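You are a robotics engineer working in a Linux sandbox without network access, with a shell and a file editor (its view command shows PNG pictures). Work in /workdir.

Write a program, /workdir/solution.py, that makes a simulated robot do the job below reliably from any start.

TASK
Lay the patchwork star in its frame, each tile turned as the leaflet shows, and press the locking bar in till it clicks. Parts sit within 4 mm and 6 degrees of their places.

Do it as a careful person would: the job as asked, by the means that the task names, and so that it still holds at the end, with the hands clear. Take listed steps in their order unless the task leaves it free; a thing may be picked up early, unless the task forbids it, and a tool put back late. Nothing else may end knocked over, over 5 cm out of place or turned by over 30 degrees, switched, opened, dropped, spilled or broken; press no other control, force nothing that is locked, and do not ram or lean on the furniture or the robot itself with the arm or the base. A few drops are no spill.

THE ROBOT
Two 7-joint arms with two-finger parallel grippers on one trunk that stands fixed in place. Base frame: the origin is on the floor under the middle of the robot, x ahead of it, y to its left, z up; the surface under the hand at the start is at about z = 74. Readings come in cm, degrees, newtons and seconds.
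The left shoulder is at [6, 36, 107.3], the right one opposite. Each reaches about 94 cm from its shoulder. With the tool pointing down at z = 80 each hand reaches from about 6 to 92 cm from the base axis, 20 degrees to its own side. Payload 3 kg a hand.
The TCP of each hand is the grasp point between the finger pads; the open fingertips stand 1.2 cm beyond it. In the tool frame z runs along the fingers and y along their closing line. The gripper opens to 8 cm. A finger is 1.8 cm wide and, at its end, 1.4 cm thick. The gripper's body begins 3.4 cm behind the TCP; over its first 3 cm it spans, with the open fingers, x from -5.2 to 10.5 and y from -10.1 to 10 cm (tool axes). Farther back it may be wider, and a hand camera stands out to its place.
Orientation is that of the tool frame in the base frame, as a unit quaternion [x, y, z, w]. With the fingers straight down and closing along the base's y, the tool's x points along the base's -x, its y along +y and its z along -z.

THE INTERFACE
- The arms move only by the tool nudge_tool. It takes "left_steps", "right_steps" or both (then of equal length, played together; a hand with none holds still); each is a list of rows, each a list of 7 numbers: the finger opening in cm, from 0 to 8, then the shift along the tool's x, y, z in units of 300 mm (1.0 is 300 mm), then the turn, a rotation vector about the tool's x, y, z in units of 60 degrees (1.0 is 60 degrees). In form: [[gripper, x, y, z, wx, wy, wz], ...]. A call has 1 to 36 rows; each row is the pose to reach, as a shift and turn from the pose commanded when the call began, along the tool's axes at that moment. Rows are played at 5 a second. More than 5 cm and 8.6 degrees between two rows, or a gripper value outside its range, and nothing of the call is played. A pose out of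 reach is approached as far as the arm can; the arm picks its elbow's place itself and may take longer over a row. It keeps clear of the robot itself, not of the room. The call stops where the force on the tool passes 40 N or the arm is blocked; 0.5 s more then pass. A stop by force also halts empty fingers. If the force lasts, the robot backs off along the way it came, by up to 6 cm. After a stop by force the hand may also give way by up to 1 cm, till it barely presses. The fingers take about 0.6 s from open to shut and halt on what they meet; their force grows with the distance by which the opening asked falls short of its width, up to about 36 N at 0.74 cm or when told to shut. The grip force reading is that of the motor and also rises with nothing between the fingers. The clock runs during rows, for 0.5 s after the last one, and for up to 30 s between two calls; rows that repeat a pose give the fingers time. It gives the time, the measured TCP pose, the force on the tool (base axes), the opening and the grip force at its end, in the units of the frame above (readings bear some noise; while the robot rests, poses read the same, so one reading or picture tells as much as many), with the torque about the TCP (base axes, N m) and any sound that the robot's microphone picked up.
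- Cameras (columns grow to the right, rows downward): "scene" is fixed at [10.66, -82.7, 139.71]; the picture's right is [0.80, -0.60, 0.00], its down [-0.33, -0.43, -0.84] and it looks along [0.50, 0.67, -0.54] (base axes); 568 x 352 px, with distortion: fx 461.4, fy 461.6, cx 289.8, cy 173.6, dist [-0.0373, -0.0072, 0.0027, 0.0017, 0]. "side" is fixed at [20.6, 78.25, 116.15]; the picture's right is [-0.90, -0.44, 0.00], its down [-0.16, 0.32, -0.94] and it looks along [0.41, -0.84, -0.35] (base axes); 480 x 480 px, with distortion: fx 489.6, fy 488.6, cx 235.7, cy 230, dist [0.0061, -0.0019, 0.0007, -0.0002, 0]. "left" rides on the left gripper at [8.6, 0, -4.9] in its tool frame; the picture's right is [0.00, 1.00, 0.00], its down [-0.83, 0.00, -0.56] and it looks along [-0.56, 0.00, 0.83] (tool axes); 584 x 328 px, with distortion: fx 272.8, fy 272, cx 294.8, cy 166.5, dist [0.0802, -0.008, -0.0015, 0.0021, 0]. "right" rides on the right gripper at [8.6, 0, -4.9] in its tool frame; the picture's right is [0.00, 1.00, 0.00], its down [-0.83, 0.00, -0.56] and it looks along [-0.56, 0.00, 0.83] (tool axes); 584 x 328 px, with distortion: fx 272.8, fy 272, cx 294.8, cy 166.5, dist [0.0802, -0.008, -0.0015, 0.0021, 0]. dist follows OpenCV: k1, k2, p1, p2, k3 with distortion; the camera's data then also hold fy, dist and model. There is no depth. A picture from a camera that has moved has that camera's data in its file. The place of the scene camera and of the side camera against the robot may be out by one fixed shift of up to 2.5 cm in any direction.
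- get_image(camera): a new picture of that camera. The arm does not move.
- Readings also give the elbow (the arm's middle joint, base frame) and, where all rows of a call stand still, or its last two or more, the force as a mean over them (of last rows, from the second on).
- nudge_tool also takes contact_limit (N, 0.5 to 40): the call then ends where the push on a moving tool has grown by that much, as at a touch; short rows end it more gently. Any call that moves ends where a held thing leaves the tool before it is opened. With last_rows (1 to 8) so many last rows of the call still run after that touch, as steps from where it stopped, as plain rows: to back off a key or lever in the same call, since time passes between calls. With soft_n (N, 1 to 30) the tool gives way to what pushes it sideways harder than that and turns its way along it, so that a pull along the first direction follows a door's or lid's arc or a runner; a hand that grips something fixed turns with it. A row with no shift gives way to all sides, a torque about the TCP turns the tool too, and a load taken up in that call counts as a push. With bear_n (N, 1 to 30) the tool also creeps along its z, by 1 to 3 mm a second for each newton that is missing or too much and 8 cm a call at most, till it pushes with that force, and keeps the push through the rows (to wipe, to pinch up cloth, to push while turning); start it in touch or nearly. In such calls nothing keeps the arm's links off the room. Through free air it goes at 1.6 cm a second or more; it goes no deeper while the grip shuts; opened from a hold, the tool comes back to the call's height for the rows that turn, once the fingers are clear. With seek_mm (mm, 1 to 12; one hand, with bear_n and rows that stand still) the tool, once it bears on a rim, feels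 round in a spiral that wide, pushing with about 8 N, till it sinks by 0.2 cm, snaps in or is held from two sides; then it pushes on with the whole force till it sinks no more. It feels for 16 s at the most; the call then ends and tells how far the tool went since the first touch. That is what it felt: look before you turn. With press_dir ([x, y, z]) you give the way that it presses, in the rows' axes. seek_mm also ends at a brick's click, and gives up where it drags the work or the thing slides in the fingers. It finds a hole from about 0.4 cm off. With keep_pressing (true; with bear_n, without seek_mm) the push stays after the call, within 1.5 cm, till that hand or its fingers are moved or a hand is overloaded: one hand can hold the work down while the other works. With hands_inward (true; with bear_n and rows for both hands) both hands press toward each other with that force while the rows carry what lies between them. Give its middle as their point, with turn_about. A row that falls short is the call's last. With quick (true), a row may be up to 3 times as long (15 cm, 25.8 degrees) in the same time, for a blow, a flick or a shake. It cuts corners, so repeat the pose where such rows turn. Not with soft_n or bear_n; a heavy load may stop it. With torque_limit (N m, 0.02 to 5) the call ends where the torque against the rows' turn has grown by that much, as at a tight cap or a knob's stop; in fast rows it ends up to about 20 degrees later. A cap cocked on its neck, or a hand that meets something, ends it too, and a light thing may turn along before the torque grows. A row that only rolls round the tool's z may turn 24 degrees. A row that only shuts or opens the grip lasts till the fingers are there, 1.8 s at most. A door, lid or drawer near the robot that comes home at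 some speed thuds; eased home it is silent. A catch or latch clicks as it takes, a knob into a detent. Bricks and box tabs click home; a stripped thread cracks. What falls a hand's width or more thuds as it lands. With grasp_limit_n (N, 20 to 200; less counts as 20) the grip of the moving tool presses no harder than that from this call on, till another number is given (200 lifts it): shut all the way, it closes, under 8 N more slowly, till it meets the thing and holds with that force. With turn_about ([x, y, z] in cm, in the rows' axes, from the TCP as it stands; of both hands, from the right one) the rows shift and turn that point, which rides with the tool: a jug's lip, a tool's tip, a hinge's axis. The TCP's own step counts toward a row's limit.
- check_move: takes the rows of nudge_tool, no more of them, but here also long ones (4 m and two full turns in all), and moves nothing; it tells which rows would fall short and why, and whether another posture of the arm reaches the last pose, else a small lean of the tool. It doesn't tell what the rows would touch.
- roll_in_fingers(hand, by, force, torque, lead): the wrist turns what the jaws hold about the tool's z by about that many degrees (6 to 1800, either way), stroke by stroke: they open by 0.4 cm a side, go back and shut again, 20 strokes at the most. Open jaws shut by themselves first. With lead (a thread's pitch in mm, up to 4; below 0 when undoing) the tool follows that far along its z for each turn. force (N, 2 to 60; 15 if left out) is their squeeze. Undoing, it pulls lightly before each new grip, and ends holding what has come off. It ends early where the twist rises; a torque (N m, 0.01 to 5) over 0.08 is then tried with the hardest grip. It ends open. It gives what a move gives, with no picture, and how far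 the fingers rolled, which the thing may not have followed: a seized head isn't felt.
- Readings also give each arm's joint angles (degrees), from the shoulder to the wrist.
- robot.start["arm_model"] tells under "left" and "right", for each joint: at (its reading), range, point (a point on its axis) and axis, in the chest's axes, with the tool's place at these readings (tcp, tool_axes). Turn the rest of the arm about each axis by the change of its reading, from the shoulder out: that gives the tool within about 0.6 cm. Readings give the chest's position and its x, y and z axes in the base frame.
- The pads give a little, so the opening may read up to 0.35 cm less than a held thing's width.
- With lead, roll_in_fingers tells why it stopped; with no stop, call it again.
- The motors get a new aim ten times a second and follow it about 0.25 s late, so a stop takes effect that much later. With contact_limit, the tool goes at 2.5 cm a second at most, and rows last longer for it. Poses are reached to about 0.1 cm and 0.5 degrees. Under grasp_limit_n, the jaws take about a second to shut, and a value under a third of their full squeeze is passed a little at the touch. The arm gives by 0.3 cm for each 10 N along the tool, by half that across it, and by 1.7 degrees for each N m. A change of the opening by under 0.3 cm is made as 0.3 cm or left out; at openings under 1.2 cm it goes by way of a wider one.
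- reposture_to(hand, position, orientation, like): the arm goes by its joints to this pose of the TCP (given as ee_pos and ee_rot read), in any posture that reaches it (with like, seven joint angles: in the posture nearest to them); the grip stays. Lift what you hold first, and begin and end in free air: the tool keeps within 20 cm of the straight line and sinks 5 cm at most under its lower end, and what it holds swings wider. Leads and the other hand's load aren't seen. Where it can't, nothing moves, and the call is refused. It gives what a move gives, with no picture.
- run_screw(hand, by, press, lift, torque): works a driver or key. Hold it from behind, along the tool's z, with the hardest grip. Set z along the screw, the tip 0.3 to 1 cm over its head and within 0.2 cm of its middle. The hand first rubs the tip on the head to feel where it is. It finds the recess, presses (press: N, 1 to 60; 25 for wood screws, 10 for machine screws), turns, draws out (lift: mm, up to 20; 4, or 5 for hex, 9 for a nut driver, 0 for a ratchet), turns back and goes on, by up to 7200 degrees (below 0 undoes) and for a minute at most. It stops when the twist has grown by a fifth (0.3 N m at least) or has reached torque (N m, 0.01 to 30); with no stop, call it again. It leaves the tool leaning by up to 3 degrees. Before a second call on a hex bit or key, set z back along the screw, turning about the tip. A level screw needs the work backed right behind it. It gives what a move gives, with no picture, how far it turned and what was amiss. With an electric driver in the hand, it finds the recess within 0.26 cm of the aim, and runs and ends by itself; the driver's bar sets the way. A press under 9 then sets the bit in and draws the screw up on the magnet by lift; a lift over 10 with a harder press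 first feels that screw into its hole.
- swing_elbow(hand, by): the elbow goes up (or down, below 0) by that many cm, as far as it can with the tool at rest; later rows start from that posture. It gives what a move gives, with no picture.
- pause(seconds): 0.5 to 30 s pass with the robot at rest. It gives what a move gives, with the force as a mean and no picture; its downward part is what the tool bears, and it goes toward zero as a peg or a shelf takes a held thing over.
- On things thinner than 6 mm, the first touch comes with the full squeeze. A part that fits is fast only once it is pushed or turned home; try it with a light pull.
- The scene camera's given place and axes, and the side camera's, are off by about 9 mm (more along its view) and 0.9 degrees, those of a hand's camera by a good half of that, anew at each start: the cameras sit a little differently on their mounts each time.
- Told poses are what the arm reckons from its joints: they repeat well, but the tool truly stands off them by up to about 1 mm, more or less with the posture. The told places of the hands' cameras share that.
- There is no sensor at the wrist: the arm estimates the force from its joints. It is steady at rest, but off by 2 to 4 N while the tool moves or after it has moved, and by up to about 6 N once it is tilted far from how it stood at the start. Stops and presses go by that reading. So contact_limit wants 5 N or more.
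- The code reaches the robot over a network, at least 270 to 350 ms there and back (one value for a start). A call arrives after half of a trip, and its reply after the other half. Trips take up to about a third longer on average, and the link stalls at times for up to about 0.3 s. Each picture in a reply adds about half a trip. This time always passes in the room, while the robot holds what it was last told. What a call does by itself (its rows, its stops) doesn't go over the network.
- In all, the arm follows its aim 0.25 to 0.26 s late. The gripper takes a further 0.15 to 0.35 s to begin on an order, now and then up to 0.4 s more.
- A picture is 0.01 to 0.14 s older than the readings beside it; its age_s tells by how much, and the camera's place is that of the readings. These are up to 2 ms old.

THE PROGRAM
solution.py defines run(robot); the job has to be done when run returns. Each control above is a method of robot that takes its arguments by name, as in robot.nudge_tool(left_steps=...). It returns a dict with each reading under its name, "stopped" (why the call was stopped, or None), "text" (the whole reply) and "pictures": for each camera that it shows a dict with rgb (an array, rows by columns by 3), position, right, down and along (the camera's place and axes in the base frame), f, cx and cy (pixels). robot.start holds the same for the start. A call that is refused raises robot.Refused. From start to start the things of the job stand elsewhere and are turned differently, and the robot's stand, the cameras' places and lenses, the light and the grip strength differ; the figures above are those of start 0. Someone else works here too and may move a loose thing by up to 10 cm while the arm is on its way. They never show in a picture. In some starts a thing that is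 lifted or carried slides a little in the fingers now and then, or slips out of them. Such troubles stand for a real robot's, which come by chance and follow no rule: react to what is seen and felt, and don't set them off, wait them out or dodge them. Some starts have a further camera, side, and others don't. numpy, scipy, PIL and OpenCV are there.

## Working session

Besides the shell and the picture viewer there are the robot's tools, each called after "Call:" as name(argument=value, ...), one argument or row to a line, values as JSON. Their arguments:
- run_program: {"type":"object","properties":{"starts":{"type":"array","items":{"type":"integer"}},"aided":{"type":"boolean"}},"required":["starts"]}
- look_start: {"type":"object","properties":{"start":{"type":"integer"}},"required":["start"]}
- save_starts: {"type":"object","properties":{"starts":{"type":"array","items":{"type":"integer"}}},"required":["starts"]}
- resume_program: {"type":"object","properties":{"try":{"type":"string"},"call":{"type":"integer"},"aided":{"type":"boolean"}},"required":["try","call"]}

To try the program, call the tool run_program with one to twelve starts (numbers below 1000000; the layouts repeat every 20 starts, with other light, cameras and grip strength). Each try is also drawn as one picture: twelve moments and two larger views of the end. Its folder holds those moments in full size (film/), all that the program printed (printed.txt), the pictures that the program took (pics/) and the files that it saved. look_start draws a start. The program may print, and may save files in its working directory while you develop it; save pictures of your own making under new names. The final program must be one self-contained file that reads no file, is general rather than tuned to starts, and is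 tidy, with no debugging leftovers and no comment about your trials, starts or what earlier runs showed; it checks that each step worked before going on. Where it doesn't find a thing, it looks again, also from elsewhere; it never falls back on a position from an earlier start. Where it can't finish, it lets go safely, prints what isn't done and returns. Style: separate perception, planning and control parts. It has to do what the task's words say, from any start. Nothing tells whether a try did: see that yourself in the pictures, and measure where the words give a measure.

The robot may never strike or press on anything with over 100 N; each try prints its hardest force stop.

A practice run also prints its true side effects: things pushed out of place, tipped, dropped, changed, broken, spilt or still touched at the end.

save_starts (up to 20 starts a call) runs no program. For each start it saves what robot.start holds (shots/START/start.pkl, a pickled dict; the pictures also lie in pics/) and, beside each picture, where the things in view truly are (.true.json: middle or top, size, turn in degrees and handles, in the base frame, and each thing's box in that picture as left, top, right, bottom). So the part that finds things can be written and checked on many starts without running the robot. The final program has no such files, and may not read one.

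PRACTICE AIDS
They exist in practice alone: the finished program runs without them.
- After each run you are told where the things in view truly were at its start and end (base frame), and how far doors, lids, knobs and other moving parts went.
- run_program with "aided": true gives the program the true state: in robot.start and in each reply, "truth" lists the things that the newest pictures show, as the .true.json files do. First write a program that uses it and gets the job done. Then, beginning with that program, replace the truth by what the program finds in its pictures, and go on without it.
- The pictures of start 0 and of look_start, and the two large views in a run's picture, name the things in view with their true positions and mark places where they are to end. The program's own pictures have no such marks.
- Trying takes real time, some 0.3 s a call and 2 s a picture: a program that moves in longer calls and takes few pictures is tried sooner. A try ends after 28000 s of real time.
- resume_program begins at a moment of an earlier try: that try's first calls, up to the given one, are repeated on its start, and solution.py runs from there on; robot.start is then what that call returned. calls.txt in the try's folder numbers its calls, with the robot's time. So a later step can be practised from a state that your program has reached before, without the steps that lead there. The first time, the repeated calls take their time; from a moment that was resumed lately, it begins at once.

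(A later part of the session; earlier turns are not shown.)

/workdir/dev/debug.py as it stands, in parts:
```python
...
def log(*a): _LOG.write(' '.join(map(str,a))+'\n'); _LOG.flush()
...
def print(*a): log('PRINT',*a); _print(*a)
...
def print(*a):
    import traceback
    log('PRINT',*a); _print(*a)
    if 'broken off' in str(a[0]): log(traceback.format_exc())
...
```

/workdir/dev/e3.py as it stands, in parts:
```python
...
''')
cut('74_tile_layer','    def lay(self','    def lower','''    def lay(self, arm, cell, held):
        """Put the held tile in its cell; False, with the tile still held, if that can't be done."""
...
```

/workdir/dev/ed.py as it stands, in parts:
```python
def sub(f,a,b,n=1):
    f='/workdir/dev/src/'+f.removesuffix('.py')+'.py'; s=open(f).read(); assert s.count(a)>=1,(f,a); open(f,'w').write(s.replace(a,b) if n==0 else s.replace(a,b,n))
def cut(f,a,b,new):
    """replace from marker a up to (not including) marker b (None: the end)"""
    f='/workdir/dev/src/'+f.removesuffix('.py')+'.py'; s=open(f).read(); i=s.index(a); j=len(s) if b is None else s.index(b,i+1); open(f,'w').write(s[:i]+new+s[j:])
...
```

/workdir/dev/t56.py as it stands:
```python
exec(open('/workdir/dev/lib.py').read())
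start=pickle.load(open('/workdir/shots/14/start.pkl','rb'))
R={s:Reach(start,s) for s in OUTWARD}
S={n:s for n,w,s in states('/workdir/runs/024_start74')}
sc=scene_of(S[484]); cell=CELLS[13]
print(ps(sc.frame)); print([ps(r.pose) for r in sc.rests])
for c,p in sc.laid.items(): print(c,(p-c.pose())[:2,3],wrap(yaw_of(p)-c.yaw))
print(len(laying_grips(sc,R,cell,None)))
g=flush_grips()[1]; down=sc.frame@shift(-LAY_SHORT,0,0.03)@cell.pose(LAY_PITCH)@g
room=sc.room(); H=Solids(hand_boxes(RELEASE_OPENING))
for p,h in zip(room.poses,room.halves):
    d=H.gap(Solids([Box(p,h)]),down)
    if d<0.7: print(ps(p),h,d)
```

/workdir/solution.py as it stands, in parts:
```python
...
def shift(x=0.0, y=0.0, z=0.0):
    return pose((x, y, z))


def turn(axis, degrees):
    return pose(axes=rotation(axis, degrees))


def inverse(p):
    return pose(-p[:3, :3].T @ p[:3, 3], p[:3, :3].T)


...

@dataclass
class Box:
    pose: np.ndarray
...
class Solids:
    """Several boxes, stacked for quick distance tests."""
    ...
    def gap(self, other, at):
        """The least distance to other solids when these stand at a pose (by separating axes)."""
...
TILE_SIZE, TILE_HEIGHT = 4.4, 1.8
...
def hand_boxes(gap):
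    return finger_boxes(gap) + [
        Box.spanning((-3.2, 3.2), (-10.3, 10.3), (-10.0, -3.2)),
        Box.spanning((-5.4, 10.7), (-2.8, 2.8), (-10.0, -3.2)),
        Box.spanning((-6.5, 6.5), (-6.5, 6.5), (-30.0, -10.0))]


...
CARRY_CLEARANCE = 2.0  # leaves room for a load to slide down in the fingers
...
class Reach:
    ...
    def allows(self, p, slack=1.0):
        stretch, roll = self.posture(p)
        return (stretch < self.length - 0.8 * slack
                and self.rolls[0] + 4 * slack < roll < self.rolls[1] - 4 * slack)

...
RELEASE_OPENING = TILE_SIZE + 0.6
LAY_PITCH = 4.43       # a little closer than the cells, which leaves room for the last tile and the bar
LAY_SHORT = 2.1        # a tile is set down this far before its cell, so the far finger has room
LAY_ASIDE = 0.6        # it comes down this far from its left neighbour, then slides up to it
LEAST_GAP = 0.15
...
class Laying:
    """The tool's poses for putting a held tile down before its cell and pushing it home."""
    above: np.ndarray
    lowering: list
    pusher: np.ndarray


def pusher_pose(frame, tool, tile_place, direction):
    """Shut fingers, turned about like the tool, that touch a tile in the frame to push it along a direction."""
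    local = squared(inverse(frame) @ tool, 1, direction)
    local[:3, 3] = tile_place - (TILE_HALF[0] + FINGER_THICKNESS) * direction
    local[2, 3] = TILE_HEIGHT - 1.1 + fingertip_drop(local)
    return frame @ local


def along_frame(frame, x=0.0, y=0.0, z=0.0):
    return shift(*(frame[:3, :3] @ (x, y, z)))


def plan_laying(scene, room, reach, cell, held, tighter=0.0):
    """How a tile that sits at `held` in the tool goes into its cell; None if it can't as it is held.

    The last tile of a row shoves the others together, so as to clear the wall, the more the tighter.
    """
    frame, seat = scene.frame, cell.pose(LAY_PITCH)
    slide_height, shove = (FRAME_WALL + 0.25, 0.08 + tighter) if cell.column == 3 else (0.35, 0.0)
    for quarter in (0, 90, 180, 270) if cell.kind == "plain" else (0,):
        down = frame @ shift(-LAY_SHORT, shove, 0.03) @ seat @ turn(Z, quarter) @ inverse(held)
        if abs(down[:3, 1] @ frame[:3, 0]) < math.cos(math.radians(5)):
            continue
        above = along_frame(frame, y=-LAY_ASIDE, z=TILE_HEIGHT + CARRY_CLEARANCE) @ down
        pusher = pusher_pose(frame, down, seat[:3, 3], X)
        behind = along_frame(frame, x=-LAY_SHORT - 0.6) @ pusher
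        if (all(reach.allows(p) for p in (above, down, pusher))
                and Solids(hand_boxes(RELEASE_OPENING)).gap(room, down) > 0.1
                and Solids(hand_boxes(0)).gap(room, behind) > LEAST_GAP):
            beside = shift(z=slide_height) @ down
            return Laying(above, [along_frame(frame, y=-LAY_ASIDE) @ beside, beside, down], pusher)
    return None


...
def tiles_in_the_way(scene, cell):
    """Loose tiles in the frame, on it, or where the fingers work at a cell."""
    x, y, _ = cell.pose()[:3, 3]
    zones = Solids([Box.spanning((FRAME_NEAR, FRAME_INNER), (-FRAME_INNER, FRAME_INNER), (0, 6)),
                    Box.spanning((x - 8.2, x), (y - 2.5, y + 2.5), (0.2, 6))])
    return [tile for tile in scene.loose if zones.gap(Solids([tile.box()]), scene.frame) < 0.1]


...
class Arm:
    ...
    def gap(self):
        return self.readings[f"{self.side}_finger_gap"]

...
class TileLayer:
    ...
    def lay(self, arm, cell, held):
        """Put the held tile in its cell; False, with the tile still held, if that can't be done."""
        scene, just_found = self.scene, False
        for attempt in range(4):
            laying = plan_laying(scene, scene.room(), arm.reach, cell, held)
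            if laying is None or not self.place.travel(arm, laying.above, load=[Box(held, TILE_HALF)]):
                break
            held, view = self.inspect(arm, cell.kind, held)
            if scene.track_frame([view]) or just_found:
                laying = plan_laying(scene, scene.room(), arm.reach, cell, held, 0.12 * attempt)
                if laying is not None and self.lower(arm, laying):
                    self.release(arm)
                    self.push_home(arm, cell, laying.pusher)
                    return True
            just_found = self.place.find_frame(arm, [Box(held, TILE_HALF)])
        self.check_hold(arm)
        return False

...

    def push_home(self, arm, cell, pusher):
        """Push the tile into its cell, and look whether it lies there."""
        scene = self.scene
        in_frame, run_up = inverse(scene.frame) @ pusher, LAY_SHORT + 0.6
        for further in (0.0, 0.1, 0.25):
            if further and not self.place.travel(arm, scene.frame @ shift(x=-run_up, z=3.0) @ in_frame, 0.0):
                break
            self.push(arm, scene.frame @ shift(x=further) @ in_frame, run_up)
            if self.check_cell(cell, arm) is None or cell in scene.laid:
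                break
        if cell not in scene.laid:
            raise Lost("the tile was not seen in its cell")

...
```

```bash
cd /workdir; cat dev/ed.py; cat dev/src/76_bar_fitter.py dev/src/54_bar_plan.py
```

```text
def sub(f,a,b,n=1):
    f='/workdir/dev/src/'+f.removesuffix('.py')+'.py'; s=open(f).read(); assert s.count(a)>=1,(f,a); open(f,'w').write(s.replace(a,b) if n==0 else s.replace(a,b,n))
def cut(f,a,b,new):
    """replace from marker a up to (not including) marker b (None: the end)"""
    f='/workdir/dev/src/'+f.removesuffix('.py')+'.py'; s=open(f).read(); i=s.index(a); j=len(s) if b is None else s.index(b,i+1); open(f,'w').write(s[:i]+new+s[j:])
def add(f,new):
    f='/workdir/dev/src/'+f.removesuffix('.py')+'.py'; s=open(f).read().rstrip('\n'); open(f,'w').write(s+'\n\n\n'+new.strip('\n')+'\n\n\n')
# =============================================================================
# Control: fitting the locking bar
# =============================================================================
BAR_SQUEEZE = 0.6
BAR_TRACKING = np.array([0.2, 0.2, 0.005, 0.02, 0.02, 0.5])
FRAME_AT_HOLE = np.array([0.3, 0.3, 0.02, 0.05, 0.05, 0.08])
FEELING_FORCE, FEELING_WIDTH_MM = 7.0, 6
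PEGS_SUNK = PEG_LENGTH - 0.03   # the bar's height over its seat below which the pegs are in their holes
PRESSES = ((0.0, 25.0), (0.0, 38.0), (PEG_X, 38.0), (-PEG_X, 38.0), (0.0, 55.0))   # where on the bar, how hard
MOST_BAR_MOVES = 24
ARM_GIVE = 0.03        # cm for each newton


class BarFitter:
    def __init__(self, workplace):
        self.place, self.scene = workplace, workplace.scene
        self.clicked = False
        self.rubs = self.presses = 0

    def lock(self):
        """Fit the bar and press it home; tells whether it clicked and sits in its place."""
        for attempt in range(MOST_BAR_MOVES):
            try:
                self.find()
                seated = is_in_slot(self.scene) and not high_pegs(self.scene)
                if seated and (self.clicked or self.presses >= 2):
                    return self.clicked
                if seated:
                    self.press()
                elif is_in_slot(self.scene) and self.rubs < 2:
                    self.rub(high_pegs(self.scene)[0])
                else:
                    self.clicked, self.rubs, self.presses = False, 0, 0
                    self.fit(*self.take())
            except Setback as setback:
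                print(f"the locking bar: {setback}")
                if isinstance(setback, Lost) or attempt % 4 == 3:
                    self.place.search()
        return False

    def find(self):
        """Look at the bar from near, from both sides and from above."""
        scene, place = self.scene, self.place
        if scene.bar is None:
            raise Lost("it was not in sight")
        middle, axis = scene.bar.pose[:3, 3], scene.bar.pose[:3, 0]
        arm = place.use_nearer(middle)
        heading = arm.reach.heading(middle)
        along = heading + wrap(bearing(axis) - heading, 180)
        views = [place.look_at(arm, middle, distance, leans, along + across + np.array([0, 25, -25, 45, -45]))
                 for across, distance, leans in ((-90, 17, (-8, 5)), (0, 21, (25, 10, -10)), (90, 17, (-8, 5)))]
        views = [view for view in views if view is not None]
        if len(views) < 2 or not scene.find_bar(views, *window(middle, 24.0)):
            raise Lost("it was not where it had been seen")
        if separation(scene.bar.pose, bar_seats(scene.frame)[0])[0] < 3.0:
            place.confirm_frame(arm, views)

    def take(self):
        """Get the bar into a hand by its top; gives that arm and the bar's pose in its tool."""
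        scene, reaches = self.scene, self.place.reaches
        picks = upright_picks(scene, reaches) + passing_picks(scene, reaches)
        if not picks and is_in_slot(scene):
            raise Setback("it stands too low in its slot to be gripped")
        if not picks:
            self.place.drag([scene.bar])
            raise Setback("it had to be drawn into the open first")
        pick = self.place.approach(sorted(picks, key=lambda p: p.cost + 20 * self.place.tries.count(p)))
        arm = self.place.arms[pick.side]
        held = self.grip(arm, pick)
        arm.rise(lift_for(scene, scene.bar))
        scene.bar = None
        self.check_hold(arm, held)
        return (arm, held) if holds_by_top(held) else self.hand_over(arm, held)

    def grip(self, arm, pick):
        scene, view = self.scene, arm.look()
        fit = fit_bar([view], scene.bar.pose, BAR_TRACKING, (0.3, 0.12), scene.bar_screens())
        if not confirms_bar(view, fit):
            raise Setback("it was not under the hand")
        scene.bar.pose = fit.pose
        arm.fly([pick.hover], opening=pick.opening)
        arm.follow([pick.tool], pace=0.4, contact_limit=TOUCH)
        if separation(arm.aim, pick.tool)[0] < 0.3:
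            arm.set_jaws(BAR_SQUEEZE)
            if self.is_holding(arm):
                return between_fingers(inverse(arm.aim) @ fit.pose)
        arm.set_jaws(pick.opening)
        arm.fly([pick.hover], pace=1.0)
        raise Setback("the fingers didn't get hold of it")

    @staticmethod
    def is_holding(arm):
        return arm.opening == BAR_SQUEEZE and BAR_SQUEEZE + 0.5 < arm.gap < 2.1

    def check_hold(self, arm, held):
        if not self.is_holding(arm):
            self.let_go(arm, held)
            raise Setback("it slipped out of the fingers")

    def let_go(self, arm, held):
        bar = arm.aim @ held
        place = (*bar[:2, 3], min(bar[2, 3], self.scene.tile_top_z))
        self.scene.bar = Bar(level_pose(place, bearing(bar[:3, 0])))
        arm.set_jaws(BAR_OPENING)
        arm.rise(3.5)

    def carry(self, arm, held, goal):
        arrived = self.place.travel(arm, goal, load=Bar(held).boxes(), pace=CARRYING_PACE)
        self.check_hold(arm, held)
        return arrived

    def put_down(self, arm, held):
        """Lay the bar on a free spot, to take it anew from there."""
        for down in itertools.islice(plan_bar_rests(self.scene, arm.reach, arm.aim, held), 6):
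            if self.carry(arm, held, shift(z=3.0) @ down):
                break
        arm.follow([shift(z=self.scene.table_z - arm.aim[2, 3]) @ arm.aim], pace=0.5, contact_limit=TOUCH)
        self.let_go(arm, held)

    def hand_over(self, giver, held):
        """Present the bar to the other hand, which takes it by its top."""
        scene, place = self.scene, self.place
        taker = place.arms[place.other(giver.side)]
        grip = grip_beside(inverse(held))[0]
        for p in plan_handovers(scene, place.reaches, giver.side, taker.side, held, grip)[:8]:
            hindrance = taker.hindrance(taker.reach.line(taker.aim, p @ grip))
            if (hindrance and "other arm" not in hindrance) or not self.carry(giver, held, p @ inverse(held)):
                continue
            if self.take_over(taker, giver, held, grip):
                giver.set_jaws(BAR_OPENING)
                giver.fly([giver.aim @ shift(z=-5)], pace=1.0)
                place.park(giver.side, scene.room(more=self.boxes(taker, inverse(grip))))
                self.check_hold(taker, inverse(grip))
                return taker, inverse(grip)
            place.park(taker.side, scene.room(more=self.boxes(giver, held)))
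            self.check_hold(giver, held)
        self.put_down(giver, held)
        raise Setback("the hands didn't meet")

    @staticmethod
    def boxes(arm, held):
        """A hand and the bar in it, where they are now."""
        return [box.moved(arm.aim) for box in hand_boxes(arm.gap) + Bar(held).boxes()]

    def take_over(self, taker, giver, held, grip):
        """Grip the bar that the other hand presents; tells whether that worked."""
        p, room = giver.measured @ held, self.scene.room(more=self.boxes(giver, held))
        hover = p @ grip @ shift(z=-HOVER)
        if not (self.place.travel(taker, hover @ shift(z=-4), BAR_OPENING, room=room)
                and taker.can_follow([hover, p @ grip]) and taker.fly([hover])):
            return False
        view = taker.look()
        fit = fit_presented_bar(view, p, giver.measured, giver.gap)
        if not confirms_bar(view, fit):
            return False
        tool = fit.pose @ grip
        taker.fly([tool @ shift(z=-2)])
        for deeper in (0.0, 0.3):
            if not taker.follow([tool @ shift(z=deeper)], pace=0.4, contact_limit=TOUCH):
                break
            taker.set_jaws(BAR_SQUEEZE)
            if self.is_holding(taker):
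                return True
            taker.set_jaws(BAR_OPENING)
        taker.fly([hover], pace=1.0)
        return False

    def fit(self, arm, held):
        """Stand the held bar in the frame with its pegs in their holes."""
        scene, just_found = self.scene, False
        for attempt in range(4):
            down = plan_fitting(scene.frame, arm.reach, held)
            if down is None or not self.carry(arm, held, along_frame(scene.frame, x=-2.3, z=2.0) @ down):
                break
            view = arm.look()
            held = measure_held_bar(view, held)
            view.hide(Box(view.tool @ held, BAR_HALF), 0.1)
            if scene.track_frame([view], FRAME_AT_HOLE) or just_found:
                down = plan_fitting(scene.frame, arm.reach, held)
                if down is not None and self.insert(arm, held, down, PEGS_SUNK + 0.06 * attempt):
                    self.let_go(arm, held)
                    return
            just_found = self.place.find_frame(arm, Bar(held).boxes())
        self.put_down(arm, held)
        raise Setback("the pegs didn't find their holes")

    def insert(self, arm, held, down, sunk):
        """Set the pegs on their holes, and feel round unless they sink in; if they stay out, raise the bar."""
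        arm.fly([shift(z=2.0) @ down, shift(z=PEG_LENGTH + 0.5) @ down], pace=1.0)
        for feeling in ({}, {"seek_mm": FEELING_WIDTH_MM}):
            self.check_hold(arm, held)
            arm.bear(FEELING_FORCE, **feeling)
            if arm.measured[2, 3] - down[2, 3] < sunk:
                return True
        arm.rise(2.0)
        return False

    @contextlib.contextmanager
    def fingers_over(self, along):
        """Bring shut fingers over a place of the bar in its slot; then raise them, and note a click."""
        arm = self.place.use_nearer(self.scene.bar.pose[:3, 3])
        tool = plan_press(self.scene.frame, arm.reach, along)
        if not self.place.travel(arm, shift(z=2.5) @ tool, 0.0):
            raise Setback("the hand didn't get over it")
        arm.sounds.clear()
        yield arm, tool
        arm.rise(tool[2, 3] + 3.0 - arm.aim[2, 3])
        self.clicked |= any(word in sound for sound in arm.sounds for word in ("snap", "click"))

    def rub(self, along):
        """Work a peg that stands on the rim of its hole into it."""
        self.rubs += 1
        with self.fingers_over(along) as (arm, tool):
            arm.follow([shift(z=PEG_LENGTH + 0.6) @ tool], pace=0.5)
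            arm.bear(FEELING_FORCE, seek_mm=FEELING_WIDTH_MM)

    def press(self):
        """Press on the bar, harder each time, till it clicks."""
        self.presses += 1
        for along, force in PRESSES:
            with self.fingers_over(along) as (arm, tool):
                arm.follow([shift(z=0.6) @ tool], pace=0.5, rest=0)
                arm.follow([shift(z=-ARM_GIVE * force) @ tool], pace=0.15, rest=3)
            if self.clicked:
                return


# =============================================================================
# Planning: taking the bar, passing it from hand to hand, and fitting it
# =============================================================================
BAR_GRIP_DEPTH = 0.4   # the bar ends level with the tiles, so the fingers can hold it by its top alone
END_GRIP = 7.75        # between a peg and the bar's end
BAR_OPENING = 3.4


def bar_grip(along, depth, roll=0, lean=0, camera_outward=True):
    """The tool's pose in the bar's axes, coming at the face that is rolled so far from the top."""
    height = BAR_HALF[2] if roll % 180 == 0 else BAR_HALF[1]
    yaw = 180 if (along > 0) == camera_outward else 0
    return turn(X, roll) @ shift(x=along) @ top_grip(height, depth, yaw, lean)


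def peg_offsets(scene):
    """How far the right and the left peg are from being home, in the frame's axes."""
    pegs = apply(inverse(scene.frame) @ scene.bar.pose, [(x, 0, -BAR_HALF[2]) for x in (-PEG_X, PEG_X)])
    return pegs[np.argsort(pegs[:, 1])] - [(HOLE_X, y, 0) for y in (-PEG_X, PEG_X)]


def is_in_slot(scene):
    """Whether the bar stands with both pegs in or at their holes."""
    return (abs(peg_offsets(scene)) < (0.55, 0.55, PEG_LENGTH + 0.45)).all()


def high_pegs(scene):
    """The places along the frame's edge of the pegs that have not sunk into their holes."""
    return [y for y, offset in zip((-PEG_X, PEG_X), peg_offsets(scene)) if offset[2] > 0.4]


def holds_by_top(held):
    return held[2, 2] < -0.99 and held[2, 3] > FINGERTIP + BAR_HALF[2] - BAR_GRIP_DEPTH - 0.25


def plan_fitting(frame, reach, held):
    """The tool's pose that seats a bar held at `held`; None if the arm doesn't get there."""
    tools = [seat @ inverse(held) for seat in bar_seats(frame)]
    return min((tool for tool in tools if reach.allows(tool, 3.0)),
               key=lambda tool: abs(reach.posture(tool)[1]), default=None)


def fitting_grips(offsets):
    """Grips by the top, from which the camera has the nearer end in sight."""
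    return [bar_grip(along, BAR_GRIP_DEPTH) for along in offsets]


def upright_picks(scene, reaches):
    """Ways to take the bar by its top as it stands."""
    if tilt_of(scene.bar.pose) > 12:
        return []
    room = scene.room(without=scene.bar)
    for along in (1.5, 4.5, 7.0):
        picks = [Pick(side, scene.bar, grip) for side, reach in reaches.items()
                 for grip in fitting_grips((along, -along))
                 if plan_fitting(scene.frame, reach, inverse(grip)) is not None]
        picks = [pick for pick in picks if pick.assess(room, reaches[pick.side])]
        if picks:
            break
    return picks


def passing_picks(scene, reaches):
    """Ways to take the bar towards one end, so that the other hand can then take it by its top."""
    bar, room, picks = scene.bar, scene.room(without=scene.bar), []
    roll = max((0, 90, 180, 270), key=lambda angle: (bar.pose @ turn(X, angle))[2, 2])
    face = bar.pose @ turn(X, roll)
    askew = math.degrees(math.atan2(face[2, 1], face[2, 2]))
    options = itertools.product(reaches.items(), (END_GRIP, -END_GRIP, 4.2, -4.2), (1.2, 0.8, 0.55), (0.0, 0.6, 1.0),
                                ((-14, True), (0, True), (30, False), (15, True)))
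    for (side, reach), along, depth, righted, (lean, camera_outward) in options:
        pick = Pick(side, bar, turn(X, -righted * askew) @ bar_grip(along, depth, roll, lean, camera_outward))
        if pick.assess(room, reach):
            flush = bar_grip(along, depth, roll, lean, camera_outward)
            pick.cost += (10.0 + 3 * (1.2 - depth) + righted * abs(askew) / 20 + (END_GRIP - abs(along)) / 2
                          - min(grip_beside(flush)[1], 2.5))
            picks.append(pick)
    return picks


def grip_beside(first):
    """The fitting grip for a second hand while a first one has its grip, and the room between the hands."""
    hand = Solids(hand_boxes(BAR_OPENING))
    holder = Solids([box.moved(first) for box in hand_boxes(BAR_OPENING)])
    for grip in fitting_grips(-np.sign(first[0, 3]) * np.array([1.5, 3.0, 4.5, 6.0, 7.5])):
        gap = min(hand.gap(holder, grip @ shift(z=-back)) for back in (0, HOVER))
        if gap > 1.0:
            break
    return grip, gap - (abs(grip[0, 3]) - 1.5) / 2


def strain(reach, tool, outward):
    """How awkward a tool pose is: the fingers had best point down, ahead or to the other side."""
    pointing, roll = tool[:3, 2], reach.posture(tool)[1]
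    return (max(pointing[2] + 0.7, 0) + 3 * max(pointing[2], 0) + 2 * max(-pointing[0], 0)
            + 3 * max(outward * pointing[1], 0) + max(abs(roll) - 100, 0) / 60)


def plan_handovers(scene, reaches, giver, taker, held, grip):
    """Poses of the bar at which both hands have it, the easiest first."""
    room, hand, options = scene.room(), Solids(hand_boxes(BAR_OPENING)), []
    for yaw, roll in itertools.product(range(0, 360, 30), range(0, 360, 15)):
        for aside, height in itertools.product((20, 8), (8, 12, 17)):
            place = apply(scene.frame, (-6, aside * OUTWARD[giver], height))
            p = pose(place, rotation(Z, yaw) @ rotation(X, roll))
            tools = {giver: p @ inverse(held), taker: p @ grip}
            cost = sum(strain(reaches[side], tool, OUTWARD[side]) for side, tool in tools.items())
            if cost < 3.5 and all(reaches[side].allows(tool, 3.0) and hand.gap(room, tool) > 1.5
                                  for side, tool in tools.items()):
                options.append((cost + height / 10 - aside / 40, p))
                break
    return [p for _, p in sorted(options, key=lambda option: option[0])]


def plan_press(frame, reach, along):
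    """Shut fingers on the bar when it is home, one of them standing on it and neither over the tiles."""
    place = apply(frame, (HOLE_X + 0.5 - FINGER_THICKNESS, along, 2 * BAR_HALF[2] + FINGERTIP))
    tools = [tool_down(place, yaw_of(frame) + yaw) for yaw in (90, -90)]
    return min(tools, key=lambda tool: abs(reach.posture(tool)[1]))


def plan_bar_rests(scene, reach, tool, held):
    """Tool poses that lay a held bar along the frame's side on a free level spot, the nearest first."""
    room, hand = scene.room(), Solids(hand_boxes(BAR_OPENING))
    now = tool @ held
    attitudes = [level_pose((0, 0, 0), yaw_of(scene.frame) + yaw) @ turn(X, roll)
                 for yaw in (0, 180) for roll in (0, 90, 180, 270)]
    from_above = [p for p in attitudes if (p @ inverse(held))[2, 2] < -0.7]
    from_above.sort(key=lambda p: separation(p, now)[1])
    for spot, level in itertools.product(resting_places(scene, room, now[:3, 3], use_frame=False), from_above):
        height = abs(level[2, :3]) @ BAR_HALF + PEG_LENGTH * (level[2, 2] > 0.5)
        p = shift(*(spot + (height - TILE_HALF[2]) * Z)) @ level
        surround = Solids([Box(p, BAR_HALF + 3.0 * (abs(level[2, :3]) < 0.5))])
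        down = p @ inverse(held)
        if surround.gap(room, shift(z=0.3)) > 0 and reach.allows(down, 2.0) and hand.gap(room, down) > 0:
            yield down
```

```bash
cd /workdir; for r in runs/02[234]_*; do [ -f $r/log.txt ] || continue; a=$(grep -m1 '^survey' $r/log.txt | sed 's/.* bar //'); b=$(sed -n '/^lock/,$p' $r/log.txt | grep -m2 '^find_bar' | cut -c13-45 | tr '\n' '|'); echo "${r#runs/} $a $b"; done
```

```text
022_start23 (69.32 -38.92 76.68 y0.1 t1.4) True [ 69.35 -38.94  76.71] z-axi|True [57.38  0.89 76.77] z-axis [|
022_start29 (69.40 -48.93 76.59 y-0.1 t1.3) True [ 69.38 -48.85  76.7 ] z-axi|True [56.1  -9.31 76.98] z-axis [|
022_start31 (83.15 -38.81 75.68 y32.2 t9.4) True [ 83.14 -38.73  75.75] z-axi|True [62.48  1.12 76.82] z-axis [|
022_start32 (69.25 -49.02 76.82 y-0.1 t1.5) 
022_start33 (79.80 -42.52 75.77 y-5.6 t89.6) True [ 79.79 -42.53  75.8 ] z-axi|True [ 55.95 -12.66  76.59] z-axi|
022_start34 (70.47 -44.08 75.77 y67.1 t92.9) True [ 70.42 -44.03  75.8 ] z-axi|True [52.34 -3.84 76.83] z-axis [|
022_start35 (60.72 -52.44 75.75 y-22.4 t82.4) True [ 60.73 -52.54  75.65] z-axi|True [52.14 -8.41 77.11] z-axis [|
022_start36 (86.61 -36.60 75.62 y-84.4 t93.6) True [ 86.54 -36.51  75.75] z-axi|True [ 85.69 -38.94  75.75] z-axi|
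022_start37 (75.85 -29.47 75.82 y-4.1 t88.1) True [ 75.85 -29.49  75.77] z-axi|True [52.56 -3.9  76.85] z-axis [|
022_start38 (59.67 -41.84 75.79 y-4.5 t90.2) True [ 59.69 -41.78  75.81] z-axi|True [51.96  1.77 76.85] z-axis [|
022_start48 (64.26 -43.90 76.83 y-0.3 t0.2) True [ 64.26 -43.89  76.81] z-axi|True [52.43 -3.9  76.83] z-axis [|
022_start59 (66.63 -44.69 74.83 y-9.2 t178.0) True [ 66.62 -44.67  74.87] z-axi|True [51.82  1.77 76.81] z-axis [|
023_start32 (69.26 -49.04 76.84 y-0.1 t1.6) True [ 69.22 -48.98  76.86] z-axi|True [57.31 -9.11 76.9 ] z-axis [|
023_start33 (79.78 -42.51 75.77 y-5.5 t89.9) True [ 79.78 -42.51  75.78] z-axi|True [57.56 -4.14 76.8 ] z-axis [|
023_start35 (60.71 -52.43 75.81 y-22.5 t82.0) True [ 60.74 -52.52  75.66] z-axi|True [52.58 -8.9  76.86] z-axis [|
023_start60 (74.08 -52.95 75.35 y9.8 t79.1) True [ 74.05 -52.86  75.55] z-axi|True [ 60.8  -19.59  77.3 ] z-axi|
023_start61 (73.56 -47.49 75.76 y21.5 t82.7) True [ 73.55 -47.48  75.78] z-axi|True [52.2  -4.25 76.94] z-axis [|
023_start62 (74.34 -43.92 76.78 y-0.2 t1.4) True [ 74.36 -43.89  76.76] z-axi|True [62.49 -3.96 76.77] z-axis [|
023_start63 (69.39 -38.90 76.76 y-0.1 t0.5) True [ 69.39 -38.87  76.74] z-axi|True [57.34  1.32 76.8 ] z-axis [|
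023_start64 (64.37 -33.88 76.84 y0.1 t4.7) True [ 64.42 -33.96  76.73] z-axi|True [52.5   5.97 76.8 ] z-axis [|
023_start65 (64.43 -33.96 76.78 y0.0 t0.2) True [ 64.42 -33.95  76.75] z-axi|True [52.5   5.77 76.81] z-axis [|
023_start66 (72.49 -51.57 75.78 y-46.6 t89.5) True [ 72.47 -51.54  75.86] z-axi|True [57.11 -8.3  76.84] z-axis [|
023_start67 (74.43 -47.79 75.43 y9.6 t77.0) True [ 74.45 -47.82  75.47] z-axi|True [62.52 -3.78 76.73] z-axis [|
023_start68 (64.39 -44.09 76.75 y-0.2 t0.1) True [ 64.39 -44.09  76.75] z-axi|True [52.58 -4.23 76.79] z-axis [|
024_start69 (69.37 -49.09 76.67 y-0.0 t0.5) True [ 69.37 -49.07  76.75] z-axi|True [57.51 -9.11 76.82] z-axis [|
024_start70 (64.39 -43.92 76.77 y-0.3 t0.7) True [ 64.39 -43.89  76.7 ] z-axi|True [52.65 -3.86 76.7 ] z-axis [|
024_start71 (83.16 -38.73 75.71 y32.5 t9.2) True [ 83.16 -38.74  75.76] z-axi|True [61.99  1.29 76.86] z-axis [|
024_start72 (69.26 -49.08 76.76 y-0.1 t1.1) True [ 69.23 -49.05  76.75] z-axi|True [57.5  -9.   76.81] z-axis [|
024_start73 (79.58 -42.49 75.84 y-5.5 t89.3) True [ 79.6  -42.45  75.79] z-axi|True [57.44 -3.97 76.84] z-axis [|
024_start74 (70.51 -44.05 75.71 y66.9 t96.4) 
024_start75 (60.59 -52.46 75.66 y-22.8 t82.4) True [ 60.59 -52.47  75.69] z-axi|True [52.23 -8.37 76.82] z-axis [|
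024_start76 (86.62 -36.57 75.79 y-83.9 t9.6) True [ 86.67 -36.58  75.72] z-axi|True [ 84.95 -39.41  75.73] z-axi|
024_start77 (75.81 -29.57 75.85 y-3.9 t88.6) True [ 75.81 -29.55  75.77] z-axi|True [52.43 -4.05 76.86] z-axis [|
024_start78 (59.95 -41.88 75.69 y-4.2 t88.9) True [ 59.94 -41.8   75.8 ] z-axi|True [52.54  1.03 76.84] z-axis [|
024_start79 (66.77 -44.71 74.96 y-5.2 t177.9) True [ 66.74 -44.72  74.89] z-axi|True [ 58.69 -47.    74.91] z-axi|
024_start80 (73.87 -52.81 75.54 y13.7 t6.0) True [ 73.87 -52.81  75.59] z-axi|True [57.36 -8.7  76.79] z-axis [|
```

```bash
cd /workdir; cp solution.py dev/good024.py; python3 - <<'E'
exec(open('dev/ed.py').read())
sub('52_tiles_plan','''LAY_SHORT = 2.1        # a tile is set down this far before its cell, so the far finger has room
''','''LAY_SHORTS = (2.1, 2.4, 2.7)   # a tile is set down this far before its cell, so the far finger has room
''')
sub('52_tiles_plan','''    lowering: list
    pusher: np.ndarray
''','''    lowering: list
    pusher: np.ndarray
    run_up: float
''')
cut('52_tiles_plan','''    for quarter in (0, 90, 180, 270) if cell.kind == "plain" else (0,):''','''@dataclass
class Pick:''','''    for quarter, short in itertools.product((0, 90, 180, 270) if cell.kind == "plain" else (0,), LAY_SHORTS):
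        down = frame @ shift(-short, shove, 0.03) @ seat @ turn(Z, quarter) @ inverse(held)
        if abs(down[:3, 1] @ frame[:3, 0]) < math.cos(math.radians(5)):
            continue
        above = along_frame(frame, y=-LAY_ASIDE, z=TILE_HEIGHT + CARRY_CLEARANCE) @ down
        pusher, run_up = pusher_pose(frame, down, seat[:3, 3], X), short + 0.6
        if (all(reach.allows(p) for p in (above, down, pusher))
                and Solids(hand_boxes(RELEASE_OPENING)).gap(room, down) > LEAST_GAP
                and Solids(hand_boxes(0)).gap(room, along_frame(frame, x=-run_up) @ pusher) > LEAST_GAP):
            beside = shift(z=slide_height) @ down
            return Laying(above, [along_frame(frame, y=-LAY_ASIDE) @ beside, beside, down], pusher, run_up)
    return None


''')
sub('52_tiles_plan','(x - 8.2, x)','(x - 8.6, x)')
sub('74_tile_layer','self.push_home(arm, cell, laying.pusher)','self.push_home(arm, cell, laying)')
sub('74_tile_layer','def push_home(self, arm, cell, pusher):','def push_home(self, arm, cell, laying):')
sub('74_tile_layer','in_frame, run_up = inverse(scene.frame) @ pusher, LAY_SHORT + 0.6','in_frame, run_up = inverse(scene.frame) @ laying.pusher, laying.run_up')
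E
grep -n LAY_SHORT dev/src/*; sed -i 's/-LAY_SHORT,/-2.4,/' dev/t56.py; python3 dev/t56.py | tail -8; grep -n "kept the tile" -B40 runs/024_start79/log.txt | cut -c1-230
```

```text
dev/src/52_tiles_plan.py:8:LAY_SHORTS = (2.1, 2.4, 2.7)   # a tile is set down this far before its cell, so the far finger has room
dev/src/52_tiles_plan.py:54:    for quarter, short in itertools.product((0, 90, 180, 270) if cell.kind == "plain" else (0,), LAY_SHORTS):
the star tile of row 3, place 1 [-0.03 -0.  ] -0.004911524417508417
the pinwheel tile of row 3, place 2 [-0.24  0.06] 0.04479142925833912
the pinwheel tile of row 3, place 3 [0.11 0.15] -0.09915898788119648
the star tile of row 3, place 4 [0.05 0.21] -0.5074057997199475
the plain tile of row 4, place 1 [0.08 0.01] -0.03142928245208054
16
(62.17 -3.79 75.38 y0.0 t0.0) [10.45 10.15  0.4 ] 0.48000000000000675
(60.00 -1.49 76.66 y-179.9 t0.0) [2.2 2.2 0.9] 0.39425856563456074
213-  #196 332s l (62.42 3.44 77.47 y-90 t0) e [ 0.05 -0.1   0.08] 0.4 F [ 0.4 -2.7  1.9] gap 4.32/3.5 q7 -48/-59  
214-  #197 334s l (62.42 3.44 77.47 y-90 t0) e [ 0.05  0.02 -0.07] 0.4 F [0.7 0.9 1.2] gap 5.02/5.0 q7 -48/-59  
215-  #198 335s l (62.42 3.44 79.67 y-90 t0) e [ 0.07  0.09 -0.05] 0.4 F [0.3 1.4 0.4] gap 5.02/5.0 q7 -48/-59  
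216-  #199 338s l (58.22 3.34 79.69 y-90 t0) e [-0.03 -0.05  0.01] 0.4 F [0.4 0.2 0.7] gap 0.00/0.0 q7 -45/-57  
217-  #200 339s l (58.22 3.34 77.69 y-90 t0) e [ 0.01 -0.04 -0.06] 0.4 F [ 0.7 -0.5  0.8] gap 0.00/0.0 q7 -44/-57  
218-  #201 342s l (60.92 3.36 77.69 y-90 t0) e [ 0.01 -0.08  0.02] 0.4 F [-0.6  0.3 -0.3] gap 0.00/0.0 q7 -46/-58  
219-  #202 344s l (60.52 3.36 80.69 y-90 t0) e [-0.02 -0.08  0.03] 0.4 F [-0.6  0.9  0.4] gap 0.00/0.0 q7 -47/-58  
220-  #204 345s l (64.53 1.16 86.31 y-90 t12) e [-0.   -0.11 -0.04] 0.2 F [-0.8  1.6 -0.3] gap 7.99/8.0 q7 -44/-56  
221-  #205 pic 41 left
222-track_frame -> True (62.28 1.04 75.79 y0.2 t0.0)
223-measure_laid -> off [-0.05  0.08] 0.4
224-work_at STATE #205
225-bring_tile ======== the pinwheel tile of row 2, place 3
226-  #207 350s l (45.00 45.00 103.99 y0 t0) e [-0.12 -0.14  0.04] 0.3 F [0.1 0.3 0.9] gap 7.99/8.0 q7 -10/-13  
227-  #209 354s r (62.12 -32.12 81.12 y-86 t0) e [-0.03 -0.03 -0.03] 0.1 F [-0.9  0.9 -0.7] gap 5.71/5.7 q7 112/-90  
228-approach -> right pinwheel (62.12 -32.11 75.87 y-176.2 t0.0) cost 0.0 open 5.7 grip [0.   0.   0.75]
229-  #210 pic 42 right
230-update_tiles -> sta(60.10 -24.61 75.86 y68.6 t0.0) pla(70.94 -23.86 75.86 y2.3 t0.0) pin(62.14 -32.11 75.86 y-176.2 t0.0) pin(52.33 -38.52 75.92 y-113.1 t0.0)
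231-  #211 356s r (62.14 -32.11 81.11 y-86 t0) e [-0.04  0.01 -0.03] 0.1 F [ 0.   1.1 -1.1] gap 5.71/5.7 q7 111/-90  
232-  #212 359s r (62.14 -32.11 76.61 y-86 t0) e [0.01 0.02 0.01] 0.1 F [-0.2  0.3  0.4] gap 5.71/5.7 q7 106/-90  
233-  #213 360s r (62.14 -32.11 76.61 y-86 t0) e [-0.    0.01  0.  ] 0.1 F [-0.2  0.2  0.4] gap 4.32/3.5 q7 106/-90  
234-  #214 362s r (62.14 -32.11 81.24 y-86 t0) e [-0.    0.01 -0.  ] 0.1 F [ 1.   1.1 -1.6] gap 4.32/3.5 q7 104/-90  
235-  #215 pic 43 right
236-measure_held -> [0.04 0.02 0.65] z-axis [ 0.  0. -1.] x-axis [-0. -1. -0.] was [-0.    0.    0.75] z-axis [-0.  0. -1.] x-axis [-0. -1.  0.]
237-  #218 370s r (62.49 -1.66 81.17 y90 t0) e [0.04 0.02 0.04] 0.2 F [-0.2  0.6 -0.7] gap 4.32/3.5 q7 -30/59  
238-  #219 pic 44 right
239-measure_held -> [ 0.33 -0.07  0.37] z-axis [ 0.01  0.   -1.  ] x-axis [-0. -1. -0.] was [0.04 0.02 0.65] z-axis [ 0.  0. -1.] x-axis [-0. -1. -0.]
240-track_frame -> True (62.27 0.96 75.79 y0.3 t0.0)
241-  #221 375s r (54.55 8.96 104.69 y0 t5) e [0.   0.   0.06] 0.1 F [-1.4 -0.2 -1.7] gap 4.32/3.5 q7 55/-43  
242-  #222 pic 45 right
243-  #224 379s r (54.55 -7.04 104.69 y0 t5) e [ 0.04 -0.03 -0.02] 0.1 F [-0.8  2.1 -0.8] gap 4.32/3.5 q7 36/-31  
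244-  #225 pic 46 right
245-find_frame -> True (62.31 0.91 75.79 y0.3 t0.0)
246-  #226 pic 47 right
247-measure_held -> [0.06 0.04 0.82] z-axis [ 0.03  0.   -1.  ] x-axis [-0. -1. -0.] was [0.04 0.02 0.65] z-axis [ 0.  0. -1.] x-axis [-0. -1. -0.]
248-set_aside 
249-  #228 384s r (53.97 -14.17 104.69 y0 t2) e [-0.02 -0.06  0.03] 0.4 F [ 0.1  2.2 -1.4] gap 4.32/3.5 q7 22/-25  
250-  #230 397s r (53.97 -14.17 76.76 y0 t2) e [-0.01  0.02 -0.01] 0.3 F [0.1 0.3 1.4] gap 4.32/3.5 q7 50/-24  
251-  #231 399s r (53.97 -14.17 76.76 y0 t2) e [-0.01  0.01  0.  ] 0.3 F [0.6 0.1 1.4] gap 5.02/5.0 q7 49/-24  
252-  #232 401s r (53.97 -14.17 80.76 y0 t2) e [-0.06  0.02  0.  ] 0.3 F [-0.4  1.2 -1.2] gap 5.02/5.0 q7 46/-24  
253:PRINT the pinwheel tile of row 2, place 3: something kept the tile out of its cell
```

```bash
cd /workdir; cat dev/src/32_tiles.py; python3 - <<'E'
import re,glob,numpy as np
D=[]
for f in sorted(glob.glob('runs/02[34]_*/log.txt')):
    L=open(f).read().split('\n')
    for i,l in enumerate(L):
        if l.startswith('measure_held ->'):
            v=[np.array(list(map(float,x.split()))) for x in re.findall(r'\[([^\]]*)\]',l)]
            if len(v)==6: D.append((f[5:16],i,v[0]-v[3],v[0],L[i-1]))
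            else: D.append((f[5:16],i,None,None,L[i-1]))
print(len(D),sum(d[2] is None for d in D))
A=np.array([d[2] for d in D if d[2] is not None]); print(np.percentile(A,[1,5,50,95,99],axis=0).round(2))
for d in D:
    if d[2] is None or d[2][2]<-0.18 or abs(d[2][0])>0.25: print(d[0],d[1],None if d[2] is None else d[2].round(2),d[3],d[4])
E
```

```text
# =============================================================================
# Perception: tiles
# =============================================================================
@dataclass(eq=False)
class Tile:
    kind: str
    pose: np.ndarray
    half = TILE_HALF

    def box(self):
        return Box(self.pose, self.half)


def face_points(sign):
    """Points inside the tile's first (sign 1) or second (sign -1) triangle."""
    steps = np.linspace(-1.75, 1.75, 9)
    return np.array([(a, b, TILE_HALF[2]) for a in steps for b in steps if sign * (a + b) > 0.6])


FACE_POINTS = (face_points(1), face_points(-1))
SURROUND = np.array([rotation(Z, a) @ (2.6, b, TILE_HALF[2])
                     for a in (0, 90, 180, 270) for b in np.linspace(-1.8, 1.8, 7)])


def tile_edges(kind):
    """The edges of a tile's top, each rated by the colour that the view shows beside it."""
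    def edges_of(view, p):
        corners = np.array([(1, -1, 1), (1, 1, 1), (-1, 1, 1), (-1, -1, 1)]) * TILE_HALF
        likeness = []
        for points, colour in zip(FACE_POINTS, TILE_COLOURS[kind]):
            placed = apply(p, points)
            seen = view.shows(placed)
            if seen.sum() < 4:
                return []
            rgb = view.sample(view.project(placed[seen]))
            share = colour_shares(rgb, view.light * view.shade_at(p[:3, 3]))[colour]
            likeness.append(like_colour(np.median(rgb[share >= 0.8 * share.max()], axis=0)))
        edges = [Edge(corners[i], corners[(i + 1) % 4], inward, likeness[i // 2])
                 for i, inward in enumerate((-X, -Y, X, Y))]
        if kind != "plain":
            edges.append(Edge(corners[0], corners[2], -unit(X + Y), likeness[1]))
        return edges
    return edges_of


def print_match(view, kind, p, blockers=()):
    """How well a tile's top shows the colours of its kind; None if it is out of sight."""
    matches = []
    for points, colour in zip(FACE_POINTS, TILE_COLOURS[kind]):
        placed = apply(p, points)
        seen = view.shows(placed, blockers)
        if seen.sum() < 6:
            return None
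        matches.append(view.colours_at(placed[seen], view.shade_at(p[:3, 3]))[colour].mean())
    return min(matches)


def spot_tiles(view, xs, ys, top_z, blockers=()):
    """Rough places of tiles in one view, by matching their prints on a level plane."""
    plan = Plan(xs, ys, top_z, 0.3)
    shares, seen = plan.shares(view, blockers)
    colours = ("cream", "teal", "magenta", "yellow")
    radius = np.hypot(*plan.stencil_axes(4.3, 0))
    filled = mean_under(np.max([shares[k] for k in colours], axis=0), radius < 2.0)
    cells = np.nonzero((filled > 0.5) & (mean_under(seen, radius < 2.7) > 0.9))
    patches = {k: np.lib.stride_tricks.sliding_window_view(np.pad(shares[k], len(radius) // 2), radius.shape)
               [cells].reshape(-1, radius.size) for k in colours}
    options, scores = [], []
    for yaw in range(0, 90, 10):
        a, b = (c.ravel() for c in plan.stencil_axes(4.3, yaw))
        size = np.maximum(abs(a), abs(b))
        halves = [(size < 2.05) & (d > 0.2) for d in (a + b, b - a, -a - b, a - b)]
        stencils = np.array(halves + [(size > 2.35) & (size < 3.0)], np.float32).T
        means = {k: (patches[k] @ stencils / stencils.sum(0)).T for k in colours}
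        for kind, (first, second) in TILE_COLOURS.items():
            around = (means[first][4] + means[second][4]) / 2
            for quarter in range(1 if kind == "plain" else 4):
                one, two = means[first][quarter], means[second][(quarter + 2) % 4]
                scores.append((one + two) / 4 + np.minimum(one, two) / 2 - around)
                options.append((kind, yaw + 90 * quarter))
    best, choice, points = np.max(scores, axis=0), np.argmax(scores, axis=0), plan.points[cells]
    spots = []
    while best.max(initial=0) > 0.35:
        cell = np.argmax(best)
        kind, yaw = options[choice[cell]]
        spots.append(Tile(kind, level_pose(points[cell] - TILE_HALF[2] * Z, yaw)))
        best[np.linalg.norm(points - points[cell], axis=1) < 3.4] = 0
    return spots


def fit_tile(view, tile, spread=FREE, reaches=(0.8, 0.4, 0.15), blockers=()):
    return fit_edges([view], tile.pose, tile_edges(tile.kind), spread, reaches, blockers)


def shows_tile(view, p, blockers=()):
    """Whether a tile at this pose has its whole top in the picture and turned to the camera."""
    corners = apply(p, CUBE_CORNERS[1::2] * (TILE_HALF + [0.1, 0.1, 0]))
    return view.shows(corners, blockers).all() and unit(view.eye - p[:3, 3]) @ p[:3, 2] > 0.45


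def confirms(view, kind, fit):
    """Whether edges and print bear out a loose tile; a plain one must stand out all round."""
    if kind == "plain" and view.colours_at(apply(fit.pose, SURROUND))["cream"].mean() > 0.3:
        return False
    return (fit.support() >= 0.75 and fit.hits() >= 11
            and (print_match(view, kind, fit.pose) or 0) > 0.55)


def detect_tiles(view, xs, ys, top_z, blockers=()):
    """The tiles that one view shows whole, each with the fit of its edges."""
    found = []
    for spot in spot_tiles(view, xs, ys, top_z, blockers):
        fit = fit_tile(view, spot)
        if not confirms(view, spot.kind, fit):
            fit = fit_tile(view, Tile(spot.kind, fit.pose))
        if confirms(view, spot.kind, fit) and shows_tile(view, fit.pose):
            found.append((Tile(spot.kind, fit.pose), fit))
    return found


def turned_like(tile, p):
    """A tile's pose; of a plain tile's four equal poses, the one nearest to p."""
    turns = (0, 90, 180, 270) if tile.kind == "plain" else (0,)
    return min((tile.pose @ turn(Z, a) for a in turns), key=lambda q: separation(q, p)[1])


def squared(p, axis, direction):
    """The pose turned the least that lays one of its axes along a direction, either way."""
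    own = p[:3, axis]
    swing = np.cross(own, direction * np.sign(own @ direction))
    angle = math.degrees(math.asin(min(np.linalg.norm(swing), 1.0)))
    return pose(p[:3, 3], rotation(unit(swing), angle) @ p[:3, :3])


def held_tile_edges(kind):
    """The edges of a tile's top, and the outline of the felt sides that face the camera."""
    def edges_of(view, p):
        edges = tile_edges(kind)(view, p)
        for start, end, inward, normal, on_outline in box_edges(TILE_HALF, apply(inverse(p), view.eye)):
            if on_outline and not normal[2] and min(start[2], end[2]) < 0:
                likeness = like_face(view, p, np.linspace(start, end, 9)[1:-1] + 0.8 * inward)
                if likeness:
                    edges.append(Edge(start, end, inward, likeness))
        return edges
    return edges_of


def in_tool_axes(tool, spread):
    """Weights of a prior whose spreads are given in the tool's axes."""
    to_tool = np.kron(np.eye(2), tool[:3, :3].T)
    return to_tool.T @ stiffness(np.array(spread)) @ to_tool


def measure_held(view, kind, expected):
    """A tile's pose between the fingers, in the tool's axes; None if the view doesn't bear out any."""
    view, tool = view.unmasked(), view.tool
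    flush = squared(expected, int(np.argmax(abs(expected[1, :2]))), Y)
    flush[1, 3] = 0.0

    def fit_from(start, spread=(0.4, 0.05, 0.3, 0.5, 6.0, 0.5), reaches=(0.5, 0.25, 0.12)):
        return fit_edges([view], tool @ start, held_tile_edges(kind), in_tool_axes(tool, spread), reaches)

    best = fit_from(flush, reaches=(0.25, 0.12))
    x, _, z = (inverse(tool) @ best.pose - flush)[:3, 3]
    unmoved = abs(x) < 0.4 and abs(z) < 0.22 and separation(tool @ flush, best.pose)[1] < 5
    if unmoved and best.support() > 0.68 and best.hits() >= 13:
        return shift(x=x / 2) @ flush
    fits = [best] + [fit_from(shift(z=slid) @ turn(Y, swung) @ flush) for slid in (0, 0.5) for swung in (0, -12, 12)]
    if separation(flush, expected)[1] > 3:
        fits += [fit_from(blend(flush, expected, share), (0.5, 0.1, 0.4, 4.0, 6.0, 8.0)) for share in (0.5, 1.0)]
    best = max(fits, key=Fit.hits)
    return inverse(tool) @ best.pose if best.hits() >= 10 and best.support() > 0.6 else None
1007 8
[[-0.22 -0.04 -0.16]
 [-0.15 -0.01 -0.08]
 [-0.04  0.    0.  ]
 [ 0.03  0.02  0.08]
 [ 0.08  0.05  0.46]]
023_start32 175 [-0.21  0.05 -0.18] [-0.21  0.05  0.57]   #169 pic 35 right
023_start32 461 None None   #405 pic 78 right
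023_start32 463 None None   #406 pic 79 right
023_start60 84 [-0.47  0.16  0.46] [-0.47  0.16  1.21]   #94 pic 23 left
023_start60 87 [ 0.47 -0.18 -0.45] [-0.   -0.02  0.76]   #97 pic 24 left
023_start61 477 [ 0.07  0.   -0.2 ] [0.07 0.   0.55]   #415 pic 75 right
023_start62 435 [-0.01 -0.03 -0.18] [-0.04 -0.03  0.57]   #382 pic 71 left
023_start63 347 [ 0.01  0.   -0.18] [0.01 0.   0.57]   #306 pic 59 right
023_start66 541 [-0.14 -0.04 -0.23] [-0.26 -0.04  0.63]   #460 pic 87 right
023_start68 385 [-0.08  0.01 -0.22] [-0.08  0.01  0.53]   #339 pic 63 right
024_start69 76 [0.48 0.04 0.05] [0.48 0.04 0.8 ]   #82 pic 23 left
024_start70 472 [-0.29  0.07 -0.33] [-0.26  0.01  0.77]   #411 pic 77 right
024_start72 532 [-0.27  0.02  0.08] [0.16 0.02 1.  ]   #466 pic 84 left
024_start74 561 None None   #494 pic 96 right
024_start74 563 None None   #495 pic 97 right
024_start74 885 None None   #742 pic 152 right
024_start74 887 None None   #743 pic 153 right
024_start74 1240 None None   #1032 pic 212 right
024_start74 1242 None None   #1033 pic 213 right
024_start75 356 [-0.31 -0.03 -0.03] [ 0.1  -0.03  1.41]   #314 pic 59 left
024_start79 238 [ 0.29 -0.09 -0.28] [ 0.33 -0.07  0.37]   #219 pic 44 right
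```

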